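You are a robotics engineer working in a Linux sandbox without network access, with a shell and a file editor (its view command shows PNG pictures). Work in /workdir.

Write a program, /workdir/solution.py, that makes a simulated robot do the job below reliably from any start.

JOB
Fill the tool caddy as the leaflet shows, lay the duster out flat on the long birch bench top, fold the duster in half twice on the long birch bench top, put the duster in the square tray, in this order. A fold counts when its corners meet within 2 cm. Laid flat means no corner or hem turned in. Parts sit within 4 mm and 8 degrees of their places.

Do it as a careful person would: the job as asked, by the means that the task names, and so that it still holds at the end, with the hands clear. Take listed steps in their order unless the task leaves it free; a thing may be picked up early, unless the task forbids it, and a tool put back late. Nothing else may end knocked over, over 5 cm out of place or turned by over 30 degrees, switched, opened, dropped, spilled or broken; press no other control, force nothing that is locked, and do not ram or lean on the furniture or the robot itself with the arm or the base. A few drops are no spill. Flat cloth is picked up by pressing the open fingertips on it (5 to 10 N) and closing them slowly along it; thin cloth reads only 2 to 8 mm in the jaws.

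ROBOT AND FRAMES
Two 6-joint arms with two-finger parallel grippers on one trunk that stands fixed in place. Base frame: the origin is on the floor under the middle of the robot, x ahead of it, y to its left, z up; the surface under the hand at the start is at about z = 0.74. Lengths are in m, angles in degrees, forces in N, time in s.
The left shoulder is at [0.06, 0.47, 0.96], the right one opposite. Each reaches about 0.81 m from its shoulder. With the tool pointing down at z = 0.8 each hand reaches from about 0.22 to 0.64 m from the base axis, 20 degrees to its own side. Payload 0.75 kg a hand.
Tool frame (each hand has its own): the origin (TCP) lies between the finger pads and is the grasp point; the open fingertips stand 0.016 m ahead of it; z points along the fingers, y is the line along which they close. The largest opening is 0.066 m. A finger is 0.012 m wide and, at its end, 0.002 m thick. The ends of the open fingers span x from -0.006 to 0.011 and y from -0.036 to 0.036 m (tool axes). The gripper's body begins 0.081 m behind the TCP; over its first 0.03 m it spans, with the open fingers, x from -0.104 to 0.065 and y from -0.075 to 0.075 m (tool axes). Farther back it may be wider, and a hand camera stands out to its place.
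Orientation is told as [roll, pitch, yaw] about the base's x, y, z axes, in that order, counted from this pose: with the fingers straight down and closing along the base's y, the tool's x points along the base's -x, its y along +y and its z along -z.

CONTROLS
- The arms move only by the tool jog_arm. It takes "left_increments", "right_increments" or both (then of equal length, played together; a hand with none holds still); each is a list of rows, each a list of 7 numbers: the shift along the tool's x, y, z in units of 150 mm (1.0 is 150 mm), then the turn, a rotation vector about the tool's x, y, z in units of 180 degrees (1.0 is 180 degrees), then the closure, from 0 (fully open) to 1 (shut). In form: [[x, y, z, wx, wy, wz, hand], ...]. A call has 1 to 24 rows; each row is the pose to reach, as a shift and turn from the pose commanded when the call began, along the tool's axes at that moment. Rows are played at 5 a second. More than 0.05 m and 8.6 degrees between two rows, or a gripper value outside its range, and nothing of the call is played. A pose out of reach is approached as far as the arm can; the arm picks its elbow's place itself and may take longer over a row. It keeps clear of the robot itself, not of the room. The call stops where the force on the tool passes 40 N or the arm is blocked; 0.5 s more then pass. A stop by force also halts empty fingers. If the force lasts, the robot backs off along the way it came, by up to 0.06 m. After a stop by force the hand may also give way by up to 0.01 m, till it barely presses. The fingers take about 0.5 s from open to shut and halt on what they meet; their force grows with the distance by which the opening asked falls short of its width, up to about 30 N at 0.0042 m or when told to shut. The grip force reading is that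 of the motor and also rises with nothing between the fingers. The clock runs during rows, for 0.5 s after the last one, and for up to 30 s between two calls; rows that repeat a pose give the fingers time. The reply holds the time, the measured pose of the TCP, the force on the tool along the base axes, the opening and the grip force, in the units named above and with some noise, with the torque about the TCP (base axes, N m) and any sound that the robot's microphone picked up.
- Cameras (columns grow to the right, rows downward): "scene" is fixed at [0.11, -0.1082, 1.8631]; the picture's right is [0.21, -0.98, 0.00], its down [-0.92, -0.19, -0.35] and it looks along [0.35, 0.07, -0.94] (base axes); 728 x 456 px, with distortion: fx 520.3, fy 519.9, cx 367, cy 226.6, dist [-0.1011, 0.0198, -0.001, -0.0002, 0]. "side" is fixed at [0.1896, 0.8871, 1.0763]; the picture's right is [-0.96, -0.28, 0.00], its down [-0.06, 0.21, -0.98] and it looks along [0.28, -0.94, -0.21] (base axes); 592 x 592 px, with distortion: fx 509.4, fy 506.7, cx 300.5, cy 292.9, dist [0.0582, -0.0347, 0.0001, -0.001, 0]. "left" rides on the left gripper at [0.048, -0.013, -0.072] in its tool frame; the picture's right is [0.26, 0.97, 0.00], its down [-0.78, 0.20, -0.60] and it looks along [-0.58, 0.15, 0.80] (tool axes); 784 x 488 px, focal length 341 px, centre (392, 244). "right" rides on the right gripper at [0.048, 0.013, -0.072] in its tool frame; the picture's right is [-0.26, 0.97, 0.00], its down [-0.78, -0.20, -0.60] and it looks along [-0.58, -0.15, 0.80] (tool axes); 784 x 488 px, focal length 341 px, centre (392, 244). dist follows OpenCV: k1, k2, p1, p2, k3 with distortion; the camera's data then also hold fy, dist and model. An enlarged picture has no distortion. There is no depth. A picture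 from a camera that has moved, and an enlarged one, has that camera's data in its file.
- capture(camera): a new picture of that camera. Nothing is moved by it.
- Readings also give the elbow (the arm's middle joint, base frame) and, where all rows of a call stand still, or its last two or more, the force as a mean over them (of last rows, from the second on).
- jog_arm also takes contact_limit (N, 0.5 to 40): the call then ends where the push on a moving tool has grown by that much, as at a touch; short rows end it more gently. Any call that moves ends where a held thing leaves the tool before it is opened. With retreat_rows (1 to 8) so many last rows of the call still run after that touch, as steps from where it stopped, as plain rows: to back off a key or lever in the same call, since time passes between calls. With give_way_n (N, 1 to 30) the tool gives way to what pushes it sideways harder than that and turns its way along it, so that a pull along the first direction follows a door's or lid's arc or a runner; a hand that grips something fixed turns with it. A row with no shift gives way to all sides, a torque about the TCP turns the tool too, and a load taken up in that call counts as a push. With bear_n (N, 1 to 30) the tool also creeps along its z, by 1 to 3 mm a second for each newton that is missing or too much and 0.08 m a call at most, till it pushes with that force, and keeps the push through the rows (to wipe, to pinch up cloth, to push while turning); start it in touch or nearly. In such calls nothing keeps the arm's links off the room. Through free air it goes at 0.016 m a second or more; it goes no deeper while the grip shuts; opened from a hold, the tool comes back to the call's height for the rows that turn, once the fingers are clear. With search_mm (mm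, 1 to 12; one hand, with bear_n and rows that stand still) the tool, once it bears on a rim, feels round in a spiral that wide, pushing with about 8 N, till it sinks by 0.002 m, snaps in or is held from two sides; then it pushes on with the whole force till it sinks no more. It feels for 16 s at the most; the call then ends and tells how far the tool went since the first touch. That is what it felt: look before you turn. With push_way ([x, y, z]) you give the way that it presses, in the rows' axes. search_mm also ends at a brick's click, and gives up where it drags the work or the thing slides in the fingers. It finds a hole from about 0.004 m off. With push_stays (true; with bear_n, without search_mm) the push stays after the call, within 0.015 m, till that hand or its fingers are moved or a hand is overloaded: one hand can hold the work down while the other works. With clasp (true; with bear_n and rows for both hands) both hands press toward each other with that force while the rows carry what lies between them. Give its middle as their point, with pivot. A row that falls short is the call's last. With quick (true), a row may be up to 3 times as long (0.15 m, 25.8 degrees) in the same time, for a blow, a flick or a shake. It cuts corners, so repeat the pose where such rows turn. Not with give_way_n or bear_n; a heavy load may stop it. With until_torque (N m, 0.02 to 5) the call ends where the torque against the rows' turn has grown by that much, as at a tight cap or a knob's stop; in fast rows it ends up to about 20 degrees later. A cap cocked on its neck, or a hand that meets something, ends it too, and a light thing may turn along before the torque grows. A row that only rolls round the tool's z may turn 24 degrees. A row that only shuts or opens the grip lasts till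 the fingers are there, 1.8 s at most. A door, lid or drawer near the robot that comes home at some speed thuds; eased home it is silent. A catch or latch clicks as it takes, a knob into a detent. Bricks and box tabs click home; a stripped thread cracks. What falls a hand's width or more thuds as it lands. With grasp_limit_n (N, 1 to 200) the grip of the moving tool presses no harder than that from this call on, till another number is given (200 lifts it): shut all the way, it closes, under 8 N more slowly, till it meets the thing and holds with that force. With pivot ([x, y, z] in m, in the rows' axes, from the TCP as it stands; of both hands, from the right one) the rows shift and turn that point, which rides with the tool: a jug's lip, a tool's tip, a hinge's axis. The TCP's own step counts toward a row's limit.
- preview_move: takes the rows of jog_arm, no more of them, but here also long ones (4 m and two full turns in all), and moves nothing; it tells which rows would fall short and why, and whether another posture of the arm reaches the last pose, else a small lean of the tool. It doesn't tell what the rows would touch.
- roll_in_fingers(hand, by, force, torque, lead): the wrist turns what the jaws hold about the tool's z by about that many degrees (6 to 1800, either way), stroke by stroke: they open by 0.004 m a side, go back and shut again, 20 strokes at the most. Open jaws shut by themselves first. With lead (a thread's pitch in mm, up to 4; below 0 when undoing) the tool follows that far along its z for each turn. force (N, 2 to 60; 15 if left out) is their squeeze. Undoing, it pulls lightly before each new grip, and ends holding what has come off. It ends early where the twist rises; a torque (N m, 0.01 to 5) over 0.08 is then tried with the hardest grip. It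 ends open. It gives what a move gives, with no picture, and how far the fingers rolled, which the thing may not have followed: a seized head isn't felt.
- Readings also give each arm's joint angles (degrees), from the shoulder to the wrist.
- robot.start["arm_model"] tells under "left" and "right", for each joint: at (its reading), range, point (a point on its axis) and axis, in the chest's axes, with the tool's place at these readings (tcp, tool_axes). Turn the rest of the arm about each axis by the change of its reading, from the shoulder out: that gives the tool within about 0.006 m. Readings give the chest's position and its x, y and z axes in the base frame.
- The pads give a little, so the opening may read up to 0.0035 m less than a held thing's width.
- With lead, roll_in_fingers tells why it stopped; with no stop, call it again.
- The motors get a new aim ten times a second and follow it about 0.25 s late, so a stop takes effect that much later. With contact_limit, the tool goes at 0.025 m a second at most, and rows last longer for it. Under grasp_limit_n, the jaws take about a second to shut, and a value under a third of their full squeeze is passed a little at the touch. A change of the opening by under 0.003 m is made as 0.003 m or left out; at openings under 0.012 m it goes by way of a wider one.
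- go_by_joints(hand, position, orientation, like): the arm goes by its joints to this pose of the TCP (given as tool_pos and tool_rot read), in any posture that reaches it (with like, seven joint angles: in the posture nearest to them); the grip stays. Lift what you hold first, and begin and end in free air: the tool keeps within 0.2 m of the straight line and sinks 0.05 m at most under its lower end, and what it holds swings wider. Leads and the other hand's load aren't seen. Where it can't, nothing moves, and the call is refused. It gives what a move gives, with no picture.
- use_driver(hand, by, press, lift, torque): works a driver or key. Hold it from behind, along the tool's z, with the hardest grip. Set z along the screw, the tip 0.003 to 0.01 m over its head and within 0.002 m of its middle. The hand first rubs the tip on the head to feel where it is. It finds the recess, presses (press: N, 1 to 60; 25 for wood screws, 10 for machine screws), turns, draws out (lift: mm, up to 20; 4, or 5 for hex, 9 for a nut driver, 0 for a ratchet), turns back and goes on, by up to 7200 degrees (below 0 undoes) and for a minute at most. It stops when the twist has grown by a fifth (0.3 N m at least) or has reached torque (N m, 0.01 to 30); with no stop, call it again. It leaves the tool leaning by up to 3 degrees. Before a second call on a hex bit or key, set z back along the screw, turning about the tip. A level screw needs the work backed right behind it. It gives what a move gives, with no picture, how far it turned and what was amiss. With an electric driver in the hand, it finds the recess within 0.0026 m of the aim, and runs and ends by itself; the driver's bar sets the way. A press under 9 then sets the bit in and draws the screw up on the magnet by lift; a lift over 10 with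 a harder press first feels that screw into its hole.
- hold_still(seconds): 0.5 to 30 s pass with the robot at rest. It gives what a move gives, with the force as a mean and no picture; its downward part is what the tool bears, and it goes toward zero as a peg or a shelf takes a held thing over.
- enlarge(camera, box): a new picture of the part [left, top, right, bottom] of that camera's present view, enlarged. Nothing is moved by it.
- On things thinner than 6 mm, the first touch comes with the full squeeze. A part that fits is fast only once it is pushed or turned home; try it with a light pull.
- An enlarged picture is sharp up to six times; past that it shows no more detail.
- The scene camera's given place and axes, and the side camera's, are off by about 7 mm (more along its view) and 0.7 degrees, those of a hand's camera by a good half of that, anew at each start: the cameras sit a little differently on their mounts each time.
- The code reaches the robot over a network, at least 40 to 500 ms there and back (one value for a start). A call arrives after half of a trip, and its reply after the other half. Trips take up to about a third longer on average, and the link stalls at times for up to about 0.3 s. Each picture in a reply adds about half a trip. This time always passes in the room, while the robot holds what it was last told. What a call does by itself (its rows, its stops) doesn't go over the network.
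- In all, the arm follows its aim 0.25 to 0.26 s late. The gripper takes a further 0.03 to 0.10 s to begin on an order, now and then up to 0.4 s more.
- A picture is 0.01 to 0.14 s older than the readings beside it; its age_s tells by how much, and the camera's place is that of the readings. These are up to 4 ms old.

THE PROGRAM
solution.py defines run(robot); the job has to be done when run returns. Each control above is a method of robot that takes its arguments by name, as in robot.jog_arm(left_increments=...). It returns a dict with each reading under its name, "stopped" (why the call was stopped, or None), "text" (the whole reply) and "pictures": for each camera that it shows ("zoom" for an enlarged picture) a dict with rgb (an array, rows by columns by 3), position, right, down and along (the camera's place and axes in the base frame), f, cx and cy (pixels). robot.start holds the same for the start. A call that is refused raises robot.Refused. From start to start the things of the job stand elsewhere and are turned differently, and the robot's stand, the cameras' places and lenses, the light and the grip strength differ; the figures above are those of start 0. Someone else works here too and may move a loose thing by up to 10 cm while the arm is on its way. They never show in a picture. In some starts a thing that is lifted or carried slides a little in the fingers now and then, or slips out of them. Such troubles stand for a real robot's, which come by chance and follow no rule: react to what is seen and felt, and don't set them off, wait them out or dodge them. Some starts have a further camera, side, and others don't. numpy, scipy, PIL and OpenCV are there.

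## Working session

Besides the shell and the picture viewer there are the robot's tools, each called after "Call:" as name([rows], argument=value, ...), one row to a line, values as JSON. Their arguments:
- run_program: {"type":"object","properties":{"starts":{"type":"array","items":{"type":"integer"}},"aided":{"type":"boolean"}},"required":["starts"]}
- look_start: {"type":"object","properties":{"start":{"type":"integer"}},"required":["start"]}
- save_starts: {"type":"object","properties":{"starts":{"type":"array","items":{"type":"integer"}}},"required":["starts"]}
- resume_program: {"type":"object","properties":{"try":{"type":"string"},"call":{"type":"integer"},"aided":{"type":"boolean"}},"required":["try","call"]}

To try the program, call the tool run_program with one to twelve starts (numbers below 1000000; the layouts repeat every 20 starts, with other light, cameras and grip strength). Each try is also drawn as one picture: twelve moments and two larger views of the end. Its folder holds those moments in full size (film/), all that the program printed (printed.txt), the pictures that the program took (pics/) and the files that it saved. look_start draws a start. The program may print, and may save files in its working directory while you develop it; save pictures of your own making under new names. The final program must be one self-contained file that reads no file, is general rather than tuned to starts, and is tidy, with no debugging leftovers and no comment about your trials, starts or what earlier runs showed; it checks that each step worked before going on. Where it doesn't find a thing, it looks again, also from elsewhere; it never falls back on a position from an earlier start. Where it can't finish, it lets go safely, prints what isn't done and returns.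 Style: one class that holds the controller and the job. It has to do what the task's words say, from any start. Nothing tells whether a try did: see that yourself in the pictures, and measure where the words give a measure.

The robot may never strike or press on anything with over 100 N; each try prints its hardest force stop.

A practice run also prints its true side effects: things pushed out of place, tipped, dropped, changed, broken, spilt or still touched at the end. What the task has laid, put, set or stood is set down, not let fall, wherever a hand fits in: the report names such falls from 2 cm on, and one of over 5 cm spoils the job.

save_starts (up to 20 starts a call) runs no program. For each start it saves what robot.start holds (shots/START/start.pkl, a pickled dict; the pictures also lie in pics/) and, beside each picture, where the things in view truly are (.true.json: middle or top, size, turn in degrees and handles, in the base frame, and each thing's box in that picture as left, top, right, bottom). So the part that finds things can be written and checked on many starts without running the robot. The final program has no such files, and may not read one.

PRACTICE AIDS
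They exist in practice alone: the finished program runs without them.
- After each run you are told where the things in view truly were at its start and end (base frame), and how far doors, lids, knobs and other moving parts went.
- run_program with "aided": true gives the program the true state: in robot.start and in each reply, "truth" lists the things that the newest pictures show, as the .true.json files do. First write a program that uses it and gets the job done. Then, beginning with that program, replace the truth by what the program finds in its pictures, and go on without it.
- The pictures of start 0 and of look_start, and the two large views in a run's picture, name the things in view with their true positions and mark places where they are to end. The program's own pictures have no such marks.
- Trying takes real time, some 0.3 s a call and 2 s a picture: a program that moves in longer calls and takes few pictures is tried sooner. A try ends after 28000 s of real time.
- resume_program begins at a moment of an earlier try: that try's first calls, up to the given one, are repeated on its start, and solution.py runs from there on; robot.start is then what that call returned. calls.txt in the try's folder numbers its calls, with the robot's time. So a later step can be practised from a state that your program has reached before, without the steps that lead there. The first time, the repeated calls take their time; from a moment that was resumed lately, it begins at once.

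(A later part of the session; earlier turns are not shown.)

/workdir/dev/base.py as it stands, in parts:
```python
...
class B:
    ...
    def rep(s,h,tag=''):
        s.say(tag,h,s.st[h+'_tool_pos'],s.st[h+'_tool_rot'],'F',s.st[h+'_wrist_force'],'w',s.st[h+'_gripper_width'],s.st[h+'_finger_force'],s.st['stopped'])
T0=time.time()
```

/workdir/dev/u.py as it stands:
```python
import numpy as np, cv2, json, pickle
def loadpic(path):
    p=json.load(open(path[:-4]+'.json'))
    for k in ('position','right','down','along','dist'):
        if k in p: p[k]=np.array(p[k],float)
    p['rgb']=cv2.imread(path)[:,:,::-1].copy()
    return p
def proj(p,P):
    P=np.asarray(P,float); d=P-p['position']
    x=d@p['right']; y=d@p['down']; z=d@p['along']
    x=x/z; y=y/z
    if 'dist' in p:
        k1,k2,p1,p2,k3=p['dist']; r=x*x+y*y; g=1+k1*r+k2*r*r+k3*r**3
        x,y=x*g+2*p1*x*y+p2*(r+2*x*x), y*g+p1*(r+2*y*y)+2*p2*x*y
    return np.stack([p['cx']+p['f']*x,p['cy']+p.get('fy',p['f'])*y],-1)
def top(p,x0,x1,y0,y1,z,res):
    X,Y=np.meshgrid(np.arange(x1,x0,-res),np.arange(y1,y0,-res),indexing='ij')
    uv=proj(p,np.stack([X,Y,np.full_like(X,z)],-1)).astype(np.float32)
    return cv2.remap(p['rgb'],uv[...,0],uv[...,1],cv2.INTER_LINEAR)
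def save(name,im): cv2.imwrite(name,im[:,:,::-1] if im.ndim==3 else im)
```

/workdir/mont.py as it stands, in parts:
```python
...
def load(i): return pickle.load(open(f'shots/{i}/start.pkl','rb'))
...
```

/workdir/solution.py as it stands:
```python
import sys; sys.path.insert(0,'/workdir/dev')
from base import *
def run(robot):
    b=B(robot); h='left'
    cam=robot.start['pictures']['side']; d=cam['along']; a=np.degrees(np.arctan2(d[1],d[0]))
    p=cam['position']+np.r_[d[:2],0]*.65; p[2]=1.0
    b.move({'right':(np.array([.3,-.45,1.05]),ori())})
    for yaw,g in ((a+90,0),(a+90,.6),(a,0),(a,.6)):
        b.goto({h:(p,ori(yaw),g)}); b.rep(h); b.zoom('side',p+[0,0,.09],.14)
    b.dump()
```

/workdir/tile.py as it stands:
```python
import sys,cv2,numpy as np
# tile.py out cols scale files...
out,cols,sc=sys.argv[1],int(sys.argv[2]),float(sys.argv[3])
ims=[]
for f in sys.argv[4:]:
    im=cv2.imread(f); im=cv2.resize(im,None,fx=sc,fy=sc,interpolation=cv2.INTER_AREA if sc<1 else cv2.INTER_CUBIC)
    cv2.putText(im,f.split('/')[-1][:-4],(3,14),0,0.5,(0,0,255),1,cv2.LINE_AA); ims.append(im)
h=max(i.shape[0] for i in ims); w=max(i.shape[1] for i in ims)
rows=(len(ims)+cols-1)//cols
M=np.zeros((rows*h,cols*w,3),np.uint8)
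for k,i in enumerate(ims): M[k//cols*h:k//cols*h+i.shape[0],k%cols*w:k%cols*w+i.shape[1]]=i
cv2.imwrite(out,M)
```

View /workdir/v/m0.png

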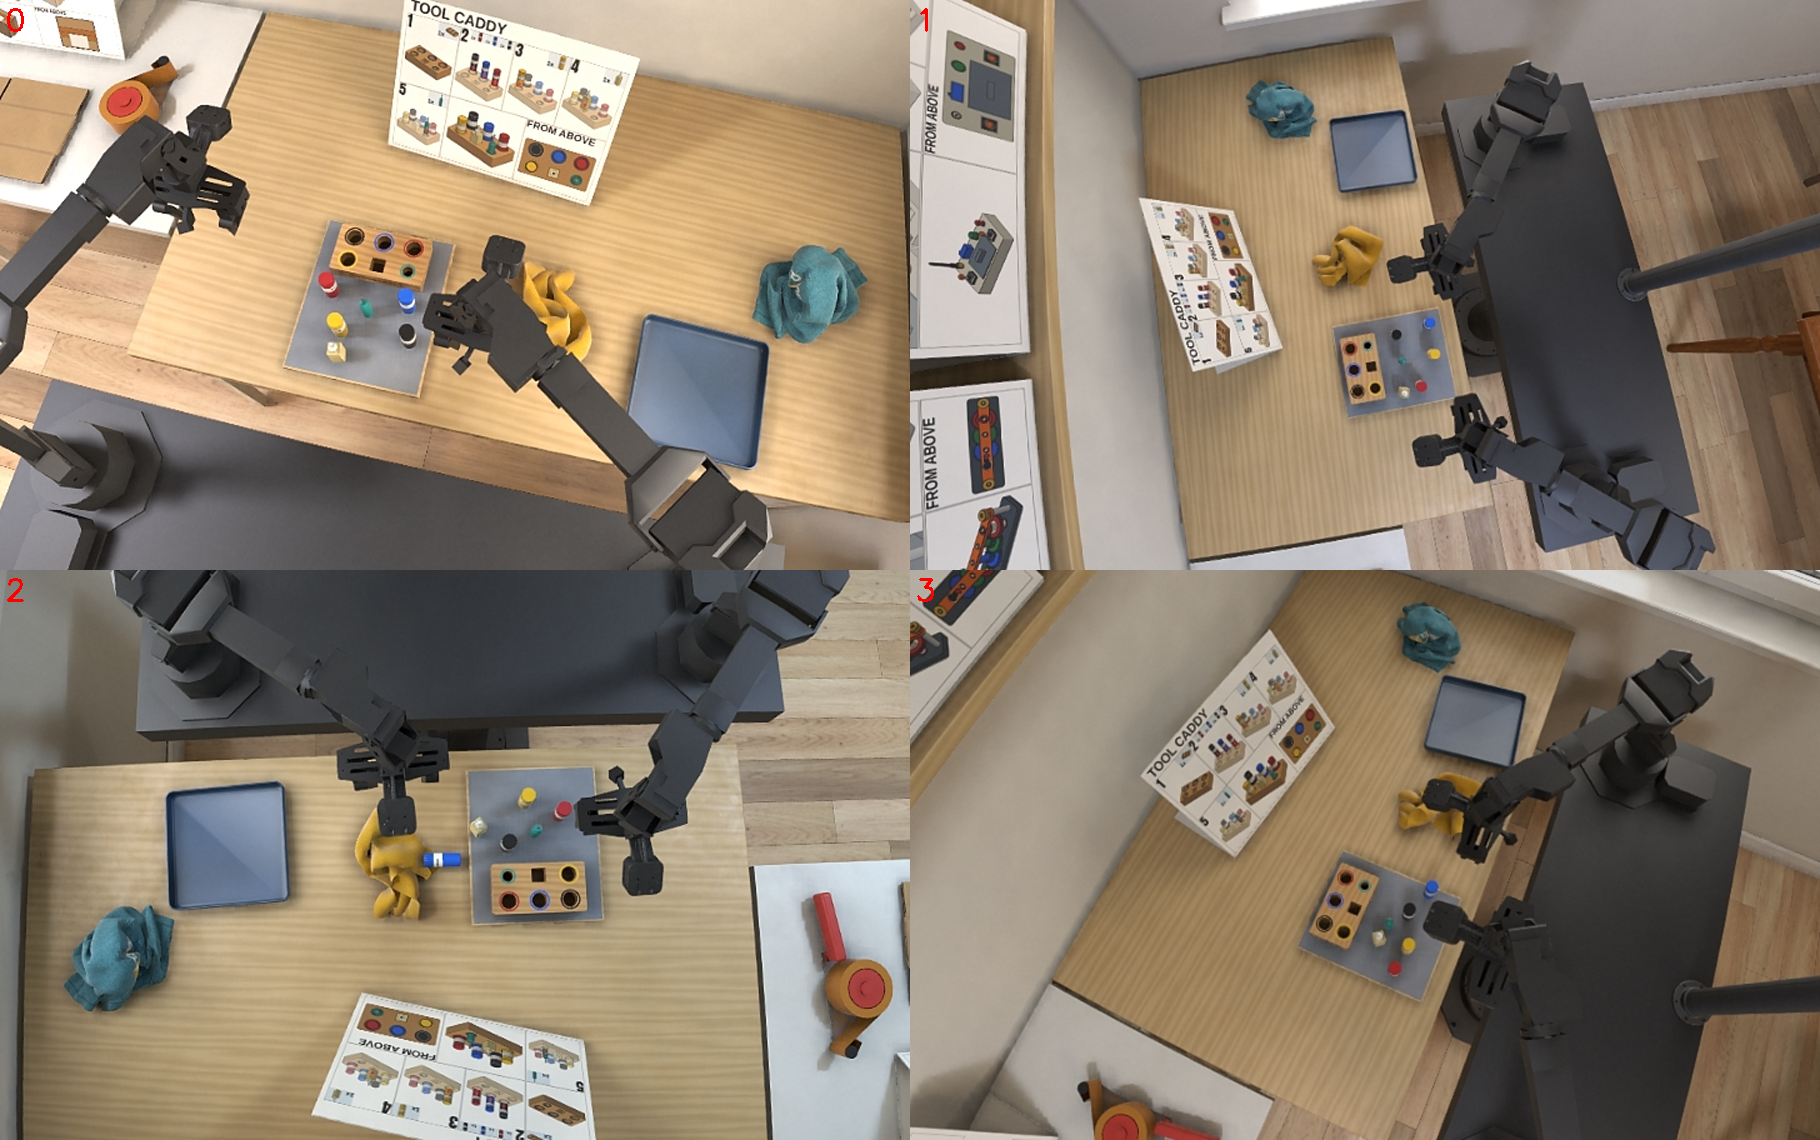

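```bash
cd /workdir && cat runs/005_start7/solution.py && python tile.py v/a.png 4 0.55 $(ls runs/005_start7/pics/*_left.png | sed -n '2,25p' | awk 'NR%2==1')
```

```text
import sys; sys.path.insert(0,'/workdir/dev')
from base import *
from kin import Kin,qq
def run(robot):
    b=B(robot)
    c=np.array(b.thing('tool caddy')['centre']); c[2]=0.783
    rng=np.random.default_rng(2)
    b.move({'right':(np.array([.33,-.35,1.0]),ori())})
    for h in HANDS:
        K=Kin(robot.start,h)
        if h=='right': b.move({'left':(np.array([.3,.45,1.05]),ori())})
        sg=1 if h=='left' else -1; k=0
        while k<24:
            yaw=-sg*rng.uniform(-40,100); lean=rng.uniform(-10,50)
            R=ori(yaw,lean,rng.uniform(-20,20))
            look=R@np.array([-.25,.1*sg,.95])
            p=c-look*rng.uniform(.16,.34)-R@np.array([.048,0,-.072])
            q=K.ik(p,R,qq(b.st,h)); a,Q,_=K.fk(q)
            if p[2]<.89 or np.abs(a-p).max()>1e-3 or (q<K.rng[:,0]+.1).any() or (q>K.rng[:,1]-.1).any() or q[2]<.25 or abs(q[4])<.3: continue
            k+=1
            b.move({h:(p,R,0.0)}); b.pic(h)
    b.move({'right':(np.array([.3,-.45,1.05]),ori())})
    b.zoom('scene',c-[.08,0,0],.2); b.zoom('scene',c,.1)
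    b.dump()
```

View /workdir/v/a.png

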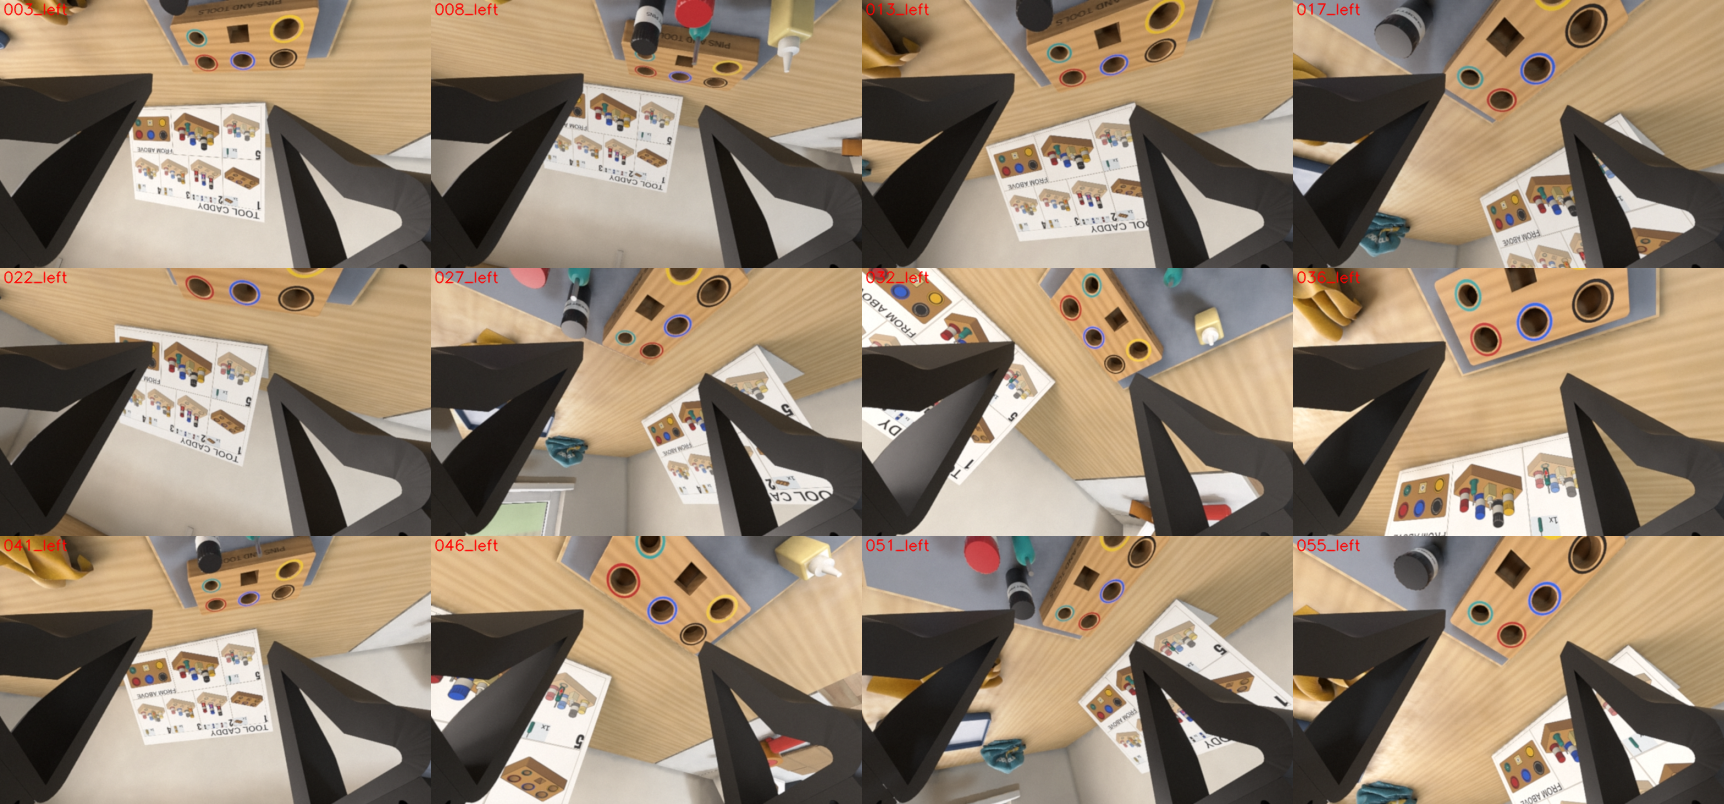

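```bash
mkdir -p /workdir/parts && cd /workdir && cat > build.py <<'EOF'
# build.py [final]: joins parts/*.py into dev/job.py (and solution.py with "final")
import glob,sys
src='\n'.join(open(f).read().rstrip('\n')+'\n' for f in sorted(glob.glob('/workdir/parts/*.py')))
src=src.replace('\n\n\n\n','\n\n\n')
compile(src,'job.py','exec')
open('/workdir/dev/job.py','w').write(src)
if 'final' in sys.argv: open('/workdir/solution.py','w').write(src)
print(len(src.splitlines()),'lines')
EOF
cat > parts/00_head.py <<'EOF'
"""Fill the tool caddy, then flatten the duster, fold it twice and put it in the tray.

Lengths are in metres, angles in radians unless a name says otherwise, and poses are
4 x 4 matrices in the base frame.
"""
from itertools import product
from types import SimpleNamespace as Record

import cv2
import numpy as np
from scipy import ndimage
from scipy.optimize import least_squares
from scipy.spatial.transform import Rotation

# The robot.
HANDS = ("left", "right")
SIDE = {"left": -1.0, "right": 1.0}
DEGREE = np.pi / 180
UP = np.array([0.0, 0.0, 1.0])
FINGERS_DOWN = np.diag([-1.0, 1.0, -1.0])
FLANGE = np.array([[0.0, 0.0, 1.0], [0.0, 1.0, 0.0], [-1.0, 0.0, 0.0]])
JOINT_LOW = DEGREE * np.array([-165, -95, 22, -100, 20, -168])
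JOINT_HIGH = DEGREE * np.array([165, 64, 165, 100, 120, 168])
JOINT_PLAY = DEGREE * np.array([0.32, 0.55, 0.38, 0.14, 0.14, 0.14])
PARKED = DEGREE * np.array([80, -20, 115, 0, 85, 0])
FULL_OPENING = 0.066
FINGERTIP = 0.016

# The bench and the things on it.
BENCH = 0.74
BOARD_THICKNESS = 0.009
CADDY = np.array([0.092, 0.172, 0.034])
BOARD_TOP = BENCH + BOARD_THICKNESS
CADDY_TOP = BOARD_TOP + CADDY[2]
WOOD = np.array([0.30, -0.42])
# The caddy's holes as the leaflet shows them from above, and the coloured rings round them.
HOLES = {
    "red tube": (0.023, -0.056), "blue tube": (0.023, 0.0), "black tube": (0.023, 0.056),
    "yellow tube": (-0.023, 0.056), "dropper": (-0.023, 0.0), "punch": (-0.023, -0.056),
}
RINGS = {
    "red tube": (0.01685, (0.90, 0.46)), "blue tube": (0.01685, (-0.96, 1.13)),
    "black tube": (0.01685, (-0.27, 0.46)), "yellow tube": (0.01685, (-0.07, -0.77)),
    "punch": (0.01285, (-1.04, 0.31)),
}


def turn(vector):
    """The rotation matrix of a rotation vector."""
    return cv2.Rodrigues(np.array(vector, float))[0]


def turn_of(axes):
    """The rotation vector of a rotation matrix."""
    return Rotation.from_matrix(axes).as_rotvec()


def frame(position=(0, 0, 0), axes=np.eye(3)):
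    pose = np.eye(4)
    pose[:3, :3], pose[:3, 3] = axes, position
    return pose


def nudge(six):
    """The pose made of a shift and a rotation vector."""
    return frame(six[:3], turn(six[3:]))


def difference(start, end):
    """The shift and rotation vector from one pose to another, in the axes of the first."""
    step = np.linalg.inv(start) @ end
    return np.r_[step[:3, 3], turn_of(step[:3, :3])]


def carry(pose, points):
    return np.asarray(points) @ pose[:3, :3].T + pose[:3, 3]


def shifted(pose, shift):
    return frame(pose[:3, 3] + shift, pose[:3, :3])


def at_height(point, height):
    return np.array([point[0], point[1], height])


def pointing(yaw=0.0, lean=0.0, roll=0.0):
    """Tool axes with the fingers down, leaning toward the heading yaw."""
    return turn([0, 0, yaw]) @ turn([0, -lean, 0]) @ turn([roll, 0, 0]) @ FINGERS_DOWN


def length(vectors):
    return np.linalg.norm(vectors, axis=-1)


def unit(vectors):
    return vectors / np.maximum(length(vectors), 1e-12)[..., None]


def heading(vector):
    return np.arctan2(vector[1], vector[0])


def circle(count):
    angles = np.arange(count) * 2 * np.pi / count
    return np.c_[np.cos(angles), np.sin(angles), np.zeros(count)]


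def shades(rgb, blur=0.7):
    """Per pixel: log red over green, log blue over green, and log brightness."""
    logs = np.log(cv2.GaussianBlur(rgb.astype(np.float32), (0, 0), blur) + 10)
    red, green, blue = cv2.split(logs)
    return cv2.merge([red - green, blue - green, (red + green + blue) / 3])


def project(view, points, pose=None):
    """The pixels of points in a view, whose camera may be given another pose."""
    pose = view.pose if pose is None else pose
    local = (np.asarray(points) - pose[:3, 3]) @ pose[:3, :3]
    plane = local[..., :2] / np.maximum(local[..., 2:], 1e-3)
    if view.bend is not None:
        square = np.minimum((plane ** 2).sum(-1, keepdims=True), 2.0)
        plane = plane * (1 + view.bend[0] * square + view.bend[1] * square ** 2)
    return plane * view.focal + view.centre


def sample(image, pixels):
    """The image's values at pixels, NaN outside it."""
    grid = pixels.reshape(-1, pixels.shape[-2], 2).astype(np.float32)
    values = cv2.remap(image, grid, None, cv2.INTER_LINEAR, borderValue=(np.nan,) * 4)
    return values.reshape(pixels.shape[:-1] + image.shape[2:])


def ground(low, high, height, cell):
    """A grid of points on a level plane; rows go along x and columns along y."""
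    x, y = np.meshgrid(np.arange(low[0], high[0], cell), np.arange(low[1], high[1], cell),
                       indexing="ij")
    return np.dstack([x, y, np.full_like(x, height)])


def annulus(inner, outer, cell):
    """A filter kernel that averages between two radii."""
    reach = int(0.026 / cell)
    radius = np.hypot(*np.mgrid[-reach:reach + 1, -reach:reach + 1]) * cell
    kernel = ((radius >= inner) & (radius <= outer)).astype(np.float32)
    return kernel / kernel.sum()

EOF
cat > parts/10_motion.py <<'EOF'

class Job:
    """The arms' controller and the job. A step that cannot be done raises RuntimeError."""

    def __init__(self, robot):
        self.robot = robot
        self.state = robot.start
        self.links = {hand: self.measure_links(hand) for hand in HANDS}
        self.offsets = {hand: np.zeros(6) for hand in HANDS}
        self.lead = {hand: np.zeros(6) for hand in HANDS}
        self.closure = {hand: 0.0 for hand in HANDS}
        self.mounts = {camera: np.zeros(6) for camera in HANDS + ("scene",)}
        self.scene = self.view("scene", robot.start["pictures"]["scene"])
        self.sightings = []
        self.caddy = None

    # ---- Kinematics ----

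    def measure_links(self, hand):
        model = self.robot.start["arm_model"][hand]
        shoulder, elbow, wrist = np.array(model["point"])[[1, 3, 5]]
        upper = elbow - shoulder
        outward = upper @ turn([0, 0, SIDE[hand] * model["at"][0] * DEGREE])[:, 0]
        return Record(shoulder=shoulder + self.state["chest position"], upper=length(upper),
                      crook=np.arctan2(outward, upper[2]) - model["at"][1] * DEGREE,
                      fore=length(wrist - elbow), hand=length(model["tcp"] - wrist))

    def forward(self, hand, joints):
        """The tool's pose at six joint angles."""
        links, side = self.links[hand], SIDE[hand]
        waist = turn([0, 0, side * joints[0]])
        fore = waist @ turn([0, joints[1] + joints[2] - np.pi / 2, 0])
        axes = (fore @ turn([side * joints[3], 0, 0]) @ turn([0, joints[4], 0])
                @ turn([side * joints[5], 0, 0]) @ FLANGE)
        upper = waist @ turn([0, joints[1] + links.crook, 0]) @ UP
        return frame(links.shoulder + links.upper * upper + links.fore * fore[:, 0]
                     + links.hand * axes[:, 2], axes)

    def inverse(self, hand, pose):
        """The joint angles for a tool pose; out of reach, the arm is stretched toward it."""
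        links, side = self.links[hand], SIDE[hand]
        wrist = pose[:3, 3] - links.hand * pose[:3, 2] - links.shoulder
        cosine = (wrist @ wrist - links.upper ** 2 - links.fore ** 2) / (2 * links.upper * links.fore)
        bend = np.arccos(np.clip(cosine, -1, 1))
        raised = np.arctan2(length(wrist[:2]), wrist[2]) - np.arctan2(
            links.fore * np.sin(bend), links.upper + links.fore * np.cos(bend))
        fore = turn([0, 0, heading(wrist)]) @ turn([0, raised + bend - np.pi / 2, 0])
        rest = fore.T @ pose[:3, :3] @ FLANGE.T
        return np.array([side * heading(wrist), raised - links.crook, bend + links.crook,
                         side * np.arctan2(rest[1, 0], -rest[2, 0]),
                         np.arccos(np.clip(rest[0, 0], -1, 1)),
                         side * np.arctan2(rest[0, 1], rest[0, 2])])

    def slack(self, hand, *poses):
        """How far the joints stay from their limits at these poses; negative if out of reach."""
        joints = np.array([self.inverse(hand, pose) for pose in poses])
        return min((joints - JOINT_LOW).min(), (JOINT_HIGH - joints).min())

    def read_joints(self, hand):
        angles = Rotation.from_euler("xyz", self.state[hand + "_tool_rot"], degrees=True)
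        return self.inverse(hand, frame(self.state[hand + "_tool_pos"],
                                        angles.as_matrix() @ FINGERS_DOWN))

    def joints(self, hand):
        return self.read_joints(hand) + self.offsets[hand]

    def pose(self, hand):
        """Where the tool truly is, as far as the calibration tells."""
        return self.forward(hand, self.joints(hand))

    def opening(self, hand):
        return self.state[hand + "_gripper_width"]

    # ---- Motion ----

    def call(self, control, **arguments):
        reply = getattr(self.robot, control)(**arguments)
        if "left_tool_pos" in reply:
            self.state = reply
        return reply

    def play(self, courses, closures=None, **options):
        """Play rows of joint angles for one or both hands; tells why they were stopped, if so.

        Friction leaves each joint behind its command, so the command is kept ahead by that play.
        """
        closures = closures or {}
        count = len(next(iter(courses.values())))
        for first in range(0, count, 24):
            rows, aims = {}, {}
            for hand, course in courses.items():
                grips = np.broadcast_to(closures.get(hand, self.closure[hand]), count)
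                last, lead = self.joints(hand), self.lead[hand]
                start = self.forward(hand, last + lead - self.offsets[hand])
                rows[hand + "_increments"] = []
                for joints, grip in zip(course[first:first + 24], grips[first:first + 24]):
                    lead = np.clip(lead + 3 * (joints - last), -JOINT_PLAY, JOINT_PLAY)
                    step = difference(start, self.forward(hand, joints + lead - self.offsets[hand]))
                    rows[hand + "_increments"].append(
                        np.r_[step[:3] / 0.15, step[3:] / np.pi, grip].tolist())
                    last, aims[hand] = joints, (joints + lead, float(grip))
            stopped = self.call("jog_arm", **rows, **options)["stopped"]
            for hand, (aim, grip) in aims.items():
                self.lead[hand] = np.clip(aim - self.joints(hand), -JOINT_PLAY, JOINT_PLAY)
                self.closure[hand] = grip
            if stopped:
                return stopped
        return None

    def between(self, hand, start, end, fractions):
        """Joint rows along a straight line, turning the way that the wrist can follow."""
        change = self.inverse(hand, end) - self.inverse(hand, start)
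        spin = SIDE[hand] * (change[0] - change[5]) * UP
        tilt = turn_of(turn(-spin) @ end[:3, :3] @ start[:3, :3].T)
        return [self.inverse(hand, frame(start[:3, 3] + part * (end[:3, 3] - start[:3, 3]),
                                         turn(part * spin) @ turn(part * tilt) @ start[:3, :3]))
                for part in fractions]

    def rows_needed(self, hand, course, stride):
        poses = [self.forward(hand, joints) for joints in course]
        steps = np.array([difference(a, b) for a, b in zip(poses, poses[1:])])
        size = max(length(steps[:, :3]).max() / stride, length(steps[:, 3:]).max() / (5.5 * DEGREE))
        return max(1, int(np.ceil(size * len(steps) - 0.01)))

    def move(self, paths, stride=0.033, **options):
        """Take hands through their waypoints together, in straight lines."""
        paths = {hand: [self.pose(hand)] + list(np.reshape(path, (-1, 4, 4)))
                 for hand, path in paths.items()}
        courses = {hand: [] for hand in paths}
        for leg in range(len(next(iter(paths.values()))) - 1):
            ends = {hand: path[leg:leg + 2] for hand, path in paths.items()}
            count = max(self.rows_needed(hand, self.between(hand, *pair, np.linspace(0, 1, 5)), stride)
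                        for hand, pair in ends.items())
            fractions = np.arange(1, count + 1) / count
            if leg == 0 and count > 2:
                fractions = np.r_[0.35 / count, fractions]
            for hand, pair in ends.items():
                courses[hand] += self.between(hand, *pair, fractions)
        return self.play(courses, **options)

    def settle(self, goals, tolerance=0.002, tries=5):
        """Correct small misses until the hands rest at their goals; tells the miss that is left."""
        for left in range(tries, -1, -1):
            misses = {hand: difference(goal, self.pose(hand)) for hand, goal in goals.items()}
            misses = {hand: np.hypot(length(miss[:3]), 0.05 * length(miss[3:]))
                      for hand, miss in misses.items()}
            off = {hand: goals[hand] for hand in goals if misses[hand] > tolerance}
            if not off or not left:
                return max(misses.values())
            self.move(off)

    def set_opening(self, hands, width, rows=2, **options):
        for_all = np.full(rows, 1 - width / FULL_OPENING)
        return self.play({hand: [self.joints(hand)] * rows for hand in hands},
                         {hand: for_all for hand in hands}, **options)

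    def route(self, hand, goal, height):
        """Waypoints up to a safe height, across and down."""
        here = self.pose(hand)
        return [shifted(pose, UP * max(0, height - pose[2, 3])) for pose in (here, goal)] + [goal]

    def travel(self, goals, height=0.93, tolerance=0.003):
        """Bring hands to their goals over the top of everything on the bench."""
        stopped = self.move({hand: self.route(hand, goal, height) for hand, goal in goals.items()})
        if not stopped:
            self.settle(goals, tolerance)
        return stopped

    def park(self, *hands):
        """Take hands back over the robot's own stand, out of the scene camera's way."""
        goals = {hand: self.forward(hand, PARKED) for hand in hands}
        goals = {hand: goal for hand, goal in goals.items()
                 if length(goal[:3, 3] - self.pose(hand)[:3, 3]) > 0.03}
        if goals:
            self.travel(goals, 0.97, 0.03)
EOF
cat > parts/20_camera.py <<'EOF'
    # ---- Cameras and calibration ----

    def view(self, camera, picture):
        """A picture together with the calibrated pose of its camera."""
        left, _, right = np.linalg.svd(np.c_[picture["right"], picture["down"], picture["along"]])
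        view = Record(camera=camera, rgb=picture["rgb"], shades=shades(picture["rgb"]),
                      given=frame(picture["position"], left @ right), bend=picture.get("dist"),
                      focal=np.array([picture["f"], picture.get("fy", picture["f"])]),
                      centre=np.array([picture["cx"], picture["cy"]]),
                      joints=self.read_joints(camera) if camera in HANDS else None)
        if camera in HANDS:
            view.on_tool = np.linalg.inv(self.forward(camera, view.joints)) @ view.given
        view.pose = self.camera_pose(view)
        return view

    def camera_pose(self, view):
        mount = nudge(self.mounts[view.camera])
        if view.camera in HANDS:
            tool = self.forward(view.camera, view.joints + self.offsets[view.camera])
            return tool @ view.on_tool @ mount
        return self.scene_given() @ mount @ np.linalg.inv(self.scene_given()) @ view.given

    def scene_given(self):
        picture = self.robot.start["pictures"]["scene"]
        return frame(picture["position"], turn(turn_of(np.c_[picture["right"], picture["down"],
                                                             picture["along"]])))

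    def look(self, hand):
        return self.view(hand, self.call("capture", camera=hand)["pictures"][hand])

    def look_down(self, low, high):
        """An enlarged scene picture of the bench between two corners."""
        corners = [(x, y, z) for x in (low[0], high[0]) for y in (low[1], high[1])
                   for z in (BENCH, BENCH + 0.09)]
        size = self.scene.rgb.shape[1::-1]
        pixels = np.clip(project(self.scene, corners, self.camera_pose(self.scene)), 0, size)
        box = np.r_[pixels.min(0), pixels.max(0)].astype(int).tolist()
        return self.view("scene", self.call("enlarge", camera="scene", box=box)["pictures"]["zoom"])

    def search_caddy(self, view, low, high, yaws, leeway):
        """Seek the pattern of rings and dark holes on the level of the caddy's top.

        Tells how well it matches, the caddy's pose, and where each ring was seen.
        """
        cell = 0.0015
        grid = ground(low, high, CADDY_TOP, cell)
        plan = sample(view.shades, project(view, grid))
        plan = np.where(np.isnan(plan), np.float32([*WOOD, 5.0]), plan)
        dark = cv2.filter2D(plan[..., 2], -1, annulus(0.020, 0.024, cell) - annulus(0, 0.009, cell))
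        marks = {name: 0.15 * np.clip(dark, 0, 0.8) for name in HOLES}
        for name, (radius, tint) in RINGS.items():
            tinted = plan[..., :2] @ np.float32(np.array(tint) / np.dot(tint, tint))
            ridge = annulus(radius - 0.0015, radius + 0.0015, cell)
            sides = (annulus(radius + 0.004, radius + 0.007, cell), annulus(0, radius - 0.004, cell))
            marks[name] = marks[name] + np.minimum(*[cv2.filter2D(tinted, -1, ridge - side)
                                                     for side in sides]).clip(0, 0.3)
        width = 2 * round(leeway / cell) + 1
        spread = {name: cv2.dilate(mark, np.ones((width, width))) + 0.1 * mark
                  for name, mark in marks.items()}
        best = (-1.0, None)
        for yaw in yaws:
            steps = {name: np.round(turn([0, 0, yaw])[:2, :2] @ hole / cell).astype(int)
                     for name, hole in HOLES.items()}
            total = sum(np.roll(spread[name], -step, (0, 1)) for name, step in steps.items())
            if total.max() > best[0]:
                middle = np.unravel_index(total.argmax(), total.shape)
                best = (total.max(), frame(grid[middle], turn([0, 0, yaw])))
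        seen = {}
        for name in RINGS:
            near = length(grid - self.hole(name, best[1])) < 1.5 * leeway + 0.002
            if near.any() and marks[name][near].max() > 0.15:
                seen[name] = grid[near][marks[name][near].argmax()]
        return best[0], best[1], seen

    def hole(self, name, caddy=None):
        return carry(self.caddy if caddy is None else caddy, (*HOLES[name], 0))

    def fit_rings(self, view, rough=None):
        """Where the caddy's rings say that the camera is; None if too little of them shows."""
        spokes = np.tile(circle(36), (len(RINGS), 1)) @ self.caddy[:3, :3].T
        points = np.concatenate([self.hole(name) + radius * spokes[:36]
                                 for name, (radius, _) in RINGS.items()])
        tints = np.repeat([tint for _, tint in RINGS.values()], 36, 0)
        rows = np.arange(len(points))
        change = np.zeros(6)
        if rough:
            middles = np.array([self.hole(name) for name in rough])
            pixels = project(view, list(rough.values()))
            change = least_squares(lambda six: np.r_[
                (project(view, middles, view.pose @ nudge(six)) - pixels).ravel(),
                six[:3] / 0.008, six[3:] / 0.05], change, loss="soft_l1", f_scale=2).x
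        for span in (0.005, 0.004, 0.003, 0.003):
            pose = view.pose @ nudge(change)
            radii = np.r_[np.linspace(-span, span, 25), span + 0.0005, span + 0.001]
            pixels = project(view, points[:, None] + radii[:, None] * spokes[:, None], pose)
            colours = sample(view.shades, pixels)[..., :2]
            wood = colours[:, 24:].mean(1)
            colours = np.nan_to_num(colours[:, :25] - wood[:, None])
            share = (colours * tints[:, None]).sum(-1) / (tints ** 2).sum(-1)[:, None]
            peak = share.max(1)
            ridge = np.clip(share - 0.5 * peak[:, None], 0, None)
            stray = length(colours[rows, share.argmax(1)] - peak[:, None] * tints)
            good = ((peak > 0.25) & (stray < 0.35 * peak + 0.05) & (ridge[:, 0] + ridge[:, -1] == 0)
                    & (length(wood - WOOD) < 0.33) & (length(np.ptp(pixels, axis=1)) > 3))
            if good.sum() < 24:
                return None
            found = (ridge[good, :, None] * pixels[good, :25]).sum(1) / ridge[good].sum(1)[:, None]
            along = (project(view, points + 0.001 * np.cross(UP, spokes), pose)
                     - project(view, points, pose))[good]
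            across = unit(along[:, ::-1] * [-1, 1])
            fit = least_squares(lambda six: np.r_[
                ((project(view, points[good], view.pose @ nudge(six)) - found) * across).sum(1),
                six[:3] * 10, six[3:] * 3], change, loss="soft_l1", f_scale=0.3)
            change = fit.x
        if np.median(np.abs(fit.fun)) > 0.6:
            return None
        return Record(view=view, rings=good.reshape(len(RINGS), -1).sum(1),
                      pose=np.linalg.inv(self.caddy) @ view.pose @ nudge(change),
                      spread=0.09 * np.linalg.inv(fit.jac.T @ fit.jac))

    def adjust(self):
        """Fit joint offsets, camera mounts and the caddy's place to all sightings of its rings."""
        play = np.diag(np.repeat([0.0007, 0.002], 3) ** 2)
        weights = [np.linalg.cholesky(np.linalg.inv(
            seen.spread + play * (1 if seen.view.camera in HANDS else 0.01))).T
            for seen in self.sightings]
        doubt = np.r_[np.tile(DEGREE * np.array([1.2, 1.2, 1.2, 3, 3, 3]), 2),
                      np.tile(np.repeat([0.003, 0.005], 3), 2),
                      [0.006, 0.006, 0.01, 0.01, 0.01, 0.01], [1, 1, 1]]

        def misses(values):
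            self.offsets = dict(zip(HANDS, values[:12].reshape(2, 6)))
            self.mounts = dict(zip(HANDS + ("scene",), values[12:30].reshape(3, 6)))
            self.caddy = frame(at_height(values[30:], CADDY_TOP), turn(values[32] * UP))
            return np.concatenate([values / doubt] + [
                weight @ difference(self.caddy @ seen.pose, self.camera_pose(seen.view))
                for seen, weight in zip(self.sightings, weights)])

        values = np.concatenate([*self.offsets.values(), *self.mounts.values(),
                                 self.caddy[:2, 3], [heading(self.caddy[:, 0])]])
        fit = least_squares(misses, values, loss="soft_l1", f_scale=2, x_scale=np.minimum(doubt, 0.02),
                            ftol=1e-4)
        return misses(fit.x)[len(doubt):].reshape(-1, 6)

    def find_caddy(self):
        """Find the caddy in the scene camera's picture, and tell what was seen of its rings."""
        low, high = (0.2, -0.6), (0.72, 0.6)
        for _ in range(3):
            view = self.look_down(low, high)
            _, caddy, _ = self.search_caddy(view, low, high, np.arange(0, 360, 4) * DEGREE, 0.002)
            near = caddy[:2, 3] - 0.12, caddy[:2, 3] + 0.12
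            view = self.look_down(*near)
            _, self.caddy, rough = self.search_caddy(
                view, *near, heading(caddy[:, 0]) + np.arange(-6, 7) * DEGREE, 0.002)
            seen = self.fit_rings(view, rough)
            if seen and (seen.rings > 8).sum() >= 3:
                return seen
        raise RuntimeError("the caddy was not found")

    def viewpoint(self, hand, target, axes, distance):
        """The tool pose with these axes from which its camera sees a target above the fingers."""
        sight = unit(np.array([-0.24, -0.08 * SIDE[hand], 0.95]))
        return frame(target - axes @ (distance * sight + [0.048, 0.013 * SIDE[hand], -0.072]), axes)

    def calibration_poses(self, hand, count):
        """Poses that see the caddy from within reach and differ as much as they can."""
        poses = [self.viewpoint(hand, self.caddy[:3, 3], pointing(*DEGREE * np.array(angles)), distance)
                 for *angles, distance in product(SIDE[hand] * np.arange(-40, 121, 20), range(-5, 45, 8),
                                                  (-18, 0, 18), (0.21, 0.25, 0.3))]
        poses = [pose for pose in poses if pose[2, 3] > 0.895 and self.slack(hand, pose) > 0.05
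                 and carry(pose, (-0.12, 0, -0.11))[0] < self.caddy[0, 3] + 0.16]
        joints = np.array([self.inverse(hand, pose) for pose in poses]) * [2, 2, 1, 2, 2, 0.7]
        chosen = [length(joints - joints.mean(0)).argmin()]
        while len(chosen) < min(count, len(poses)):
            chosen.append(length(joints[:, None] - joints[chosen]).min(1).argmax())
        return [poses[index] for index in chosen[:1] + sorted(chosen[1:], key=lambda i: joints[i, 5])]

    def calibrate(self, hand):
        """Learn the arm's joint offsets and its camera's mount by looking at the caddy."""
        count = 0
        for pose in self.calibration_poses(hand, 8):
            self.move({hand: self.route(hand, pose, 0.9)})
            view = self.look(hand)
            middle, reach = self.caddy[:2, 3], 0.14 if count > 1 else 0.18
            yaws = heading(self.caddy[:, 0]) + np.arange(-12, 13, 2) * DEGREE
            *_, rough = self.search_caddy(view, middle - reach, middle + reach, yaws, 0.005)
            seen = self.fit_rings(view, rough) if len(rough) >= 3 else None
            if seen and (seen.rings > 8).sum() >= 3:
                self.sightings.append(seen)
                self.adjust()
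                count += 1
        if count < 4:
            raise RuntimeError(f"the {hand} hand's camera did not see the caddy")
EOF
cat > dev/exp.py <<'EOF'
import sys,time,pickle,traceback
from job import *
import job
np.set_printoptions(precision=1,suppress=True,linewidth=200)
class Exp(Job):
    """experiment wrapper: logs calls, keeps truth"""
    def __init__(s,robot):
        s.n=0; s.t0=time.time(); s.log=[]; s.truth={}; s.views=[]
        s.note(robot.start); super().__init__(robot)
    def note(s,r):
        if r.get('truth'):
            s.all=r['truth']
            for t in r['truth']: s.truth[t['name']]=t
    def call(s,control,**kw):
        r=super().call(control,**kw); s.n+=1; s.note(r)
        s.log.append((control,kw,{k:v for k,v in r.items() if k not in('pictures','text')}))
        if r.get('stopped') and 'contact_limit' not in kw: s.say('STOP',r['stopped'])
        return r
    def view(s,camera,picture):
        v=super().view(camera,picture)
        s.views.append((s.n,{k:x for k,x in vars(v).items() if k not in('rgb','shades')},getattr(s,'all',None),s.state.get(camera+'_gripper_width'))); return v
    def say(s,*a):
        with open('out.txt','a') as f: print(f"[{s.n} {s.state['clock']:.0f}s {time.time()-s.t0:.0f}r]",*a,file=f)
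    def keep(s):
        return {k:v for k,v in vars(s).items() if k not in('robot','state','log','views','n','t0','truth','all','sightings')}
    def mark(s,name):
        pickle.dump((s.n,s.keep()),open(name+'.pkl','wb')); s.say('MARK',name)
    def restore(s,path):
        n,d=pickle.load(open(path,'rb')); vars(s).update(d); s.n=n
    def dump(s): pickle.dump((s.log,s.views,s.keep()),open('log.pkl','wb'))
    def go(s,f):
        try: f(s)
        except Exception as e: s.say(traceback.format_exc()); print('EXC',repr(e)[:150])
        s.dump()
EOF
cat > dev/off.py <<'EOF'
# offline helpers
import sys; sys.path.insert(0,'/workdir/dev')
import json,glob,pickle,time,warnings
from job import *
from u import loadpic,save
np.set_printoptions(precision=1,suppress=True,linewidth=200)
def fake(k):
    st=pickle.load(open(f'/workdir/shots/{k}/start.pkl','rb'))
    return Job(Record(start=st,Refused=ValueError))
def truth(k): return json.load(open(f'/workdir/shots/{k}/pics/000_scene.true.json'))['things']
def thing(ts,name): return [t for t in ts if t['name']==name][0]
def runviews(run):
    """views of a run as Records (calibrated poses as they were), with truth"""
    log,views,keep=pickle.load(open(f'/workdir/runs/{run}/log.pkl','rb')); out=[]
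    for n,d,tr,w in views[1:]:
        f=glob.glob(f'/workdir/runs/{run}/pics/{n:03d}_*.png')
        if not f: continue
        v=Record(**d); v.rgb=cv2.imread(f[0])[:,:,::-1].copy(); v.shades=shades(v.rgb); v.n=n; v.truth=tr; v.width=w; out.append(v)
    return out,keep,log
EOF
python build.py && cat > t1.py <<'EOF'
from dev.off import *
j=fake(0)
for h in HANDS:
    print(j.links[h], np.degrees(j.read_joints(h)), j.state[h+'_joint angles'], j.forward(h,PARKED)[:3,3]*1000)
for k in range(20):
    j=fake(k); c=np.array(thing(truth(k),'tool caddy')['centre']); t=time.time()
    s,cad,rough=j.search_caddy(j.scene,(0.2,-0.6),(0.72,0.6),np.arange(0,360,4)*DEGREE,.002)
    j.caddy=frame(at_height(c,CADDY_TOP))
    print(k,round(float(s),2),(cad[:2,3]-c[:2])*1000,round(np.degrees(heading(cad[:,0]))),len(rough),round(time.time()-t,2),[len(j.calibration_poses(h,8)) for h in HANDS])
EOF
python t1.py
```

```text
516 lines
namespace(shoulder=array([0.1, 0.5, 1. ]), upper=np.float64(0.30589707419326523), crook=np.float64(0.1958531821824926), fore=np.float64(0.29994867894358196), hand=np.float64(0.1997461889498771)) [21.4  8.9 83.1 -0.1 89.2 21.4] [21.4, 8.9, 0.0, 83.1, -0.1, 89.3, 21.3] [ 103.6  221.7 1036.4]
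namespace(shoulder=array([ 0.1, -0.5,  1. ]), upper=np.float64(0.3058516797403604), crook=np.float64(0.1960018994052209), fore=np.float64(0.3000290985887869), hand=np.float64(0.1997502941174305)) [53.4 23.8 67.   0.  90.5 53.1] [53.4, 23.8, 0.0, 67.0, 0.0, 90.5, 53.0] [ 103.6 -221.6 1036.4]
0 1.5 [ 2.5 -4. ] 0 4 0.29 [8, 8]
1 0.94 [ 4.  17.5] 0 2 0.29 [8, 8]
2 1.48 [ 0.  -2.5] 0 4 0.26 [8, 8]
3 1.17 [1. 4.] 4 4 0.29 [8, 8]
4 1.18 [9. 8.] 4 3 0.31 [8, 8]
5 0.97 [-4.5 12.5] 0 3 0.29 [8, 8]
6 1.13 [ 1.5 11. ] 4 3 0.28 [8, 8]
7 1.5 [-20.   -9.5] 0 4 0.31 [8, 8]
8 1.31 [-17.  10.] 4 3 0.28 [8, 8]
9 1.38 [19. -2.] 4 4 0.28 [8, 8]
10 1.29 [-4.5 -7. ] 0 4 0.3 [8, 8]
11 1.29 [7.  2.5] 4 4 0.27 [8, 8]
12 1.03 [ 7.5 -5.5] 4 3 0.3 [8, 8]
13 1.16 [ -0.5 -13.5] 0 3 0.28 [8, 8]
14 0.88 [-15.   10.5] 0 3 0.28 [8, 8]
15 1.21 [ 13.5 -23.5] 0 2 0.26 [8, 8]
16 1.27 [-15.    6.5] 0 3 0.29 [8, 8]
17 1.42 [7.5 0.5] 4 4 0.28 [8, 8]
18 1.0 [ -3.5 -15.5] 0 2 0.28 [8, 8]
19 1.28 [-3.  -5.5] 0 4 0.29 [8, 8]
```

```bash
cd /workdir
cat > solution.py <<'EOF'
import sys; sys.path.insert(0,'/workdir/dev')
from exp import *
def main(s):
    s.park(*HANDS); s.say('parked')
    seen=s.find_caddy(); s.sightings.append(seen); s.adjust()
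    c=np.array(s.truth['tool caddy']['centre'])
    s.say('caddy',(s.caddy[:2,3]-c[:2])*1000,np.degrees(heading(s.caddy[:,0])),seen.rings)
    for h in HANDS:
        s.calibrate(h); r=s.adjust()
        s.say(h,len(s.sightings),'caddy',(s.caddy[:2,3]-c[:2])*1000,round(np.degrees(heading(s.caddy[:,0])),2),np.degrees(s.offsets[h]),s.mounts[h]*1000,'\n',length(r))
        if h=='left':
            for k in ('red tube','yellow tube','blue tube'):
                g=frame(s.hole(k)+[0,0,.11],pointing(-.6,.45)); e=[]
                for i in range(6):
                    s.move({h:g}); d=s.pose(h); e.append(np.r_[(d-g)[:3,3]*1000,length(difference(g,d)[3:])/DEGREE])
                s.say(k,*e)
        s.park(h)
    s.say(s.mounts['scene']*1000)
    s.mark('cal')
def run(robot): Exp(robot).go(main)
EOF
```

```text
(no output)
```

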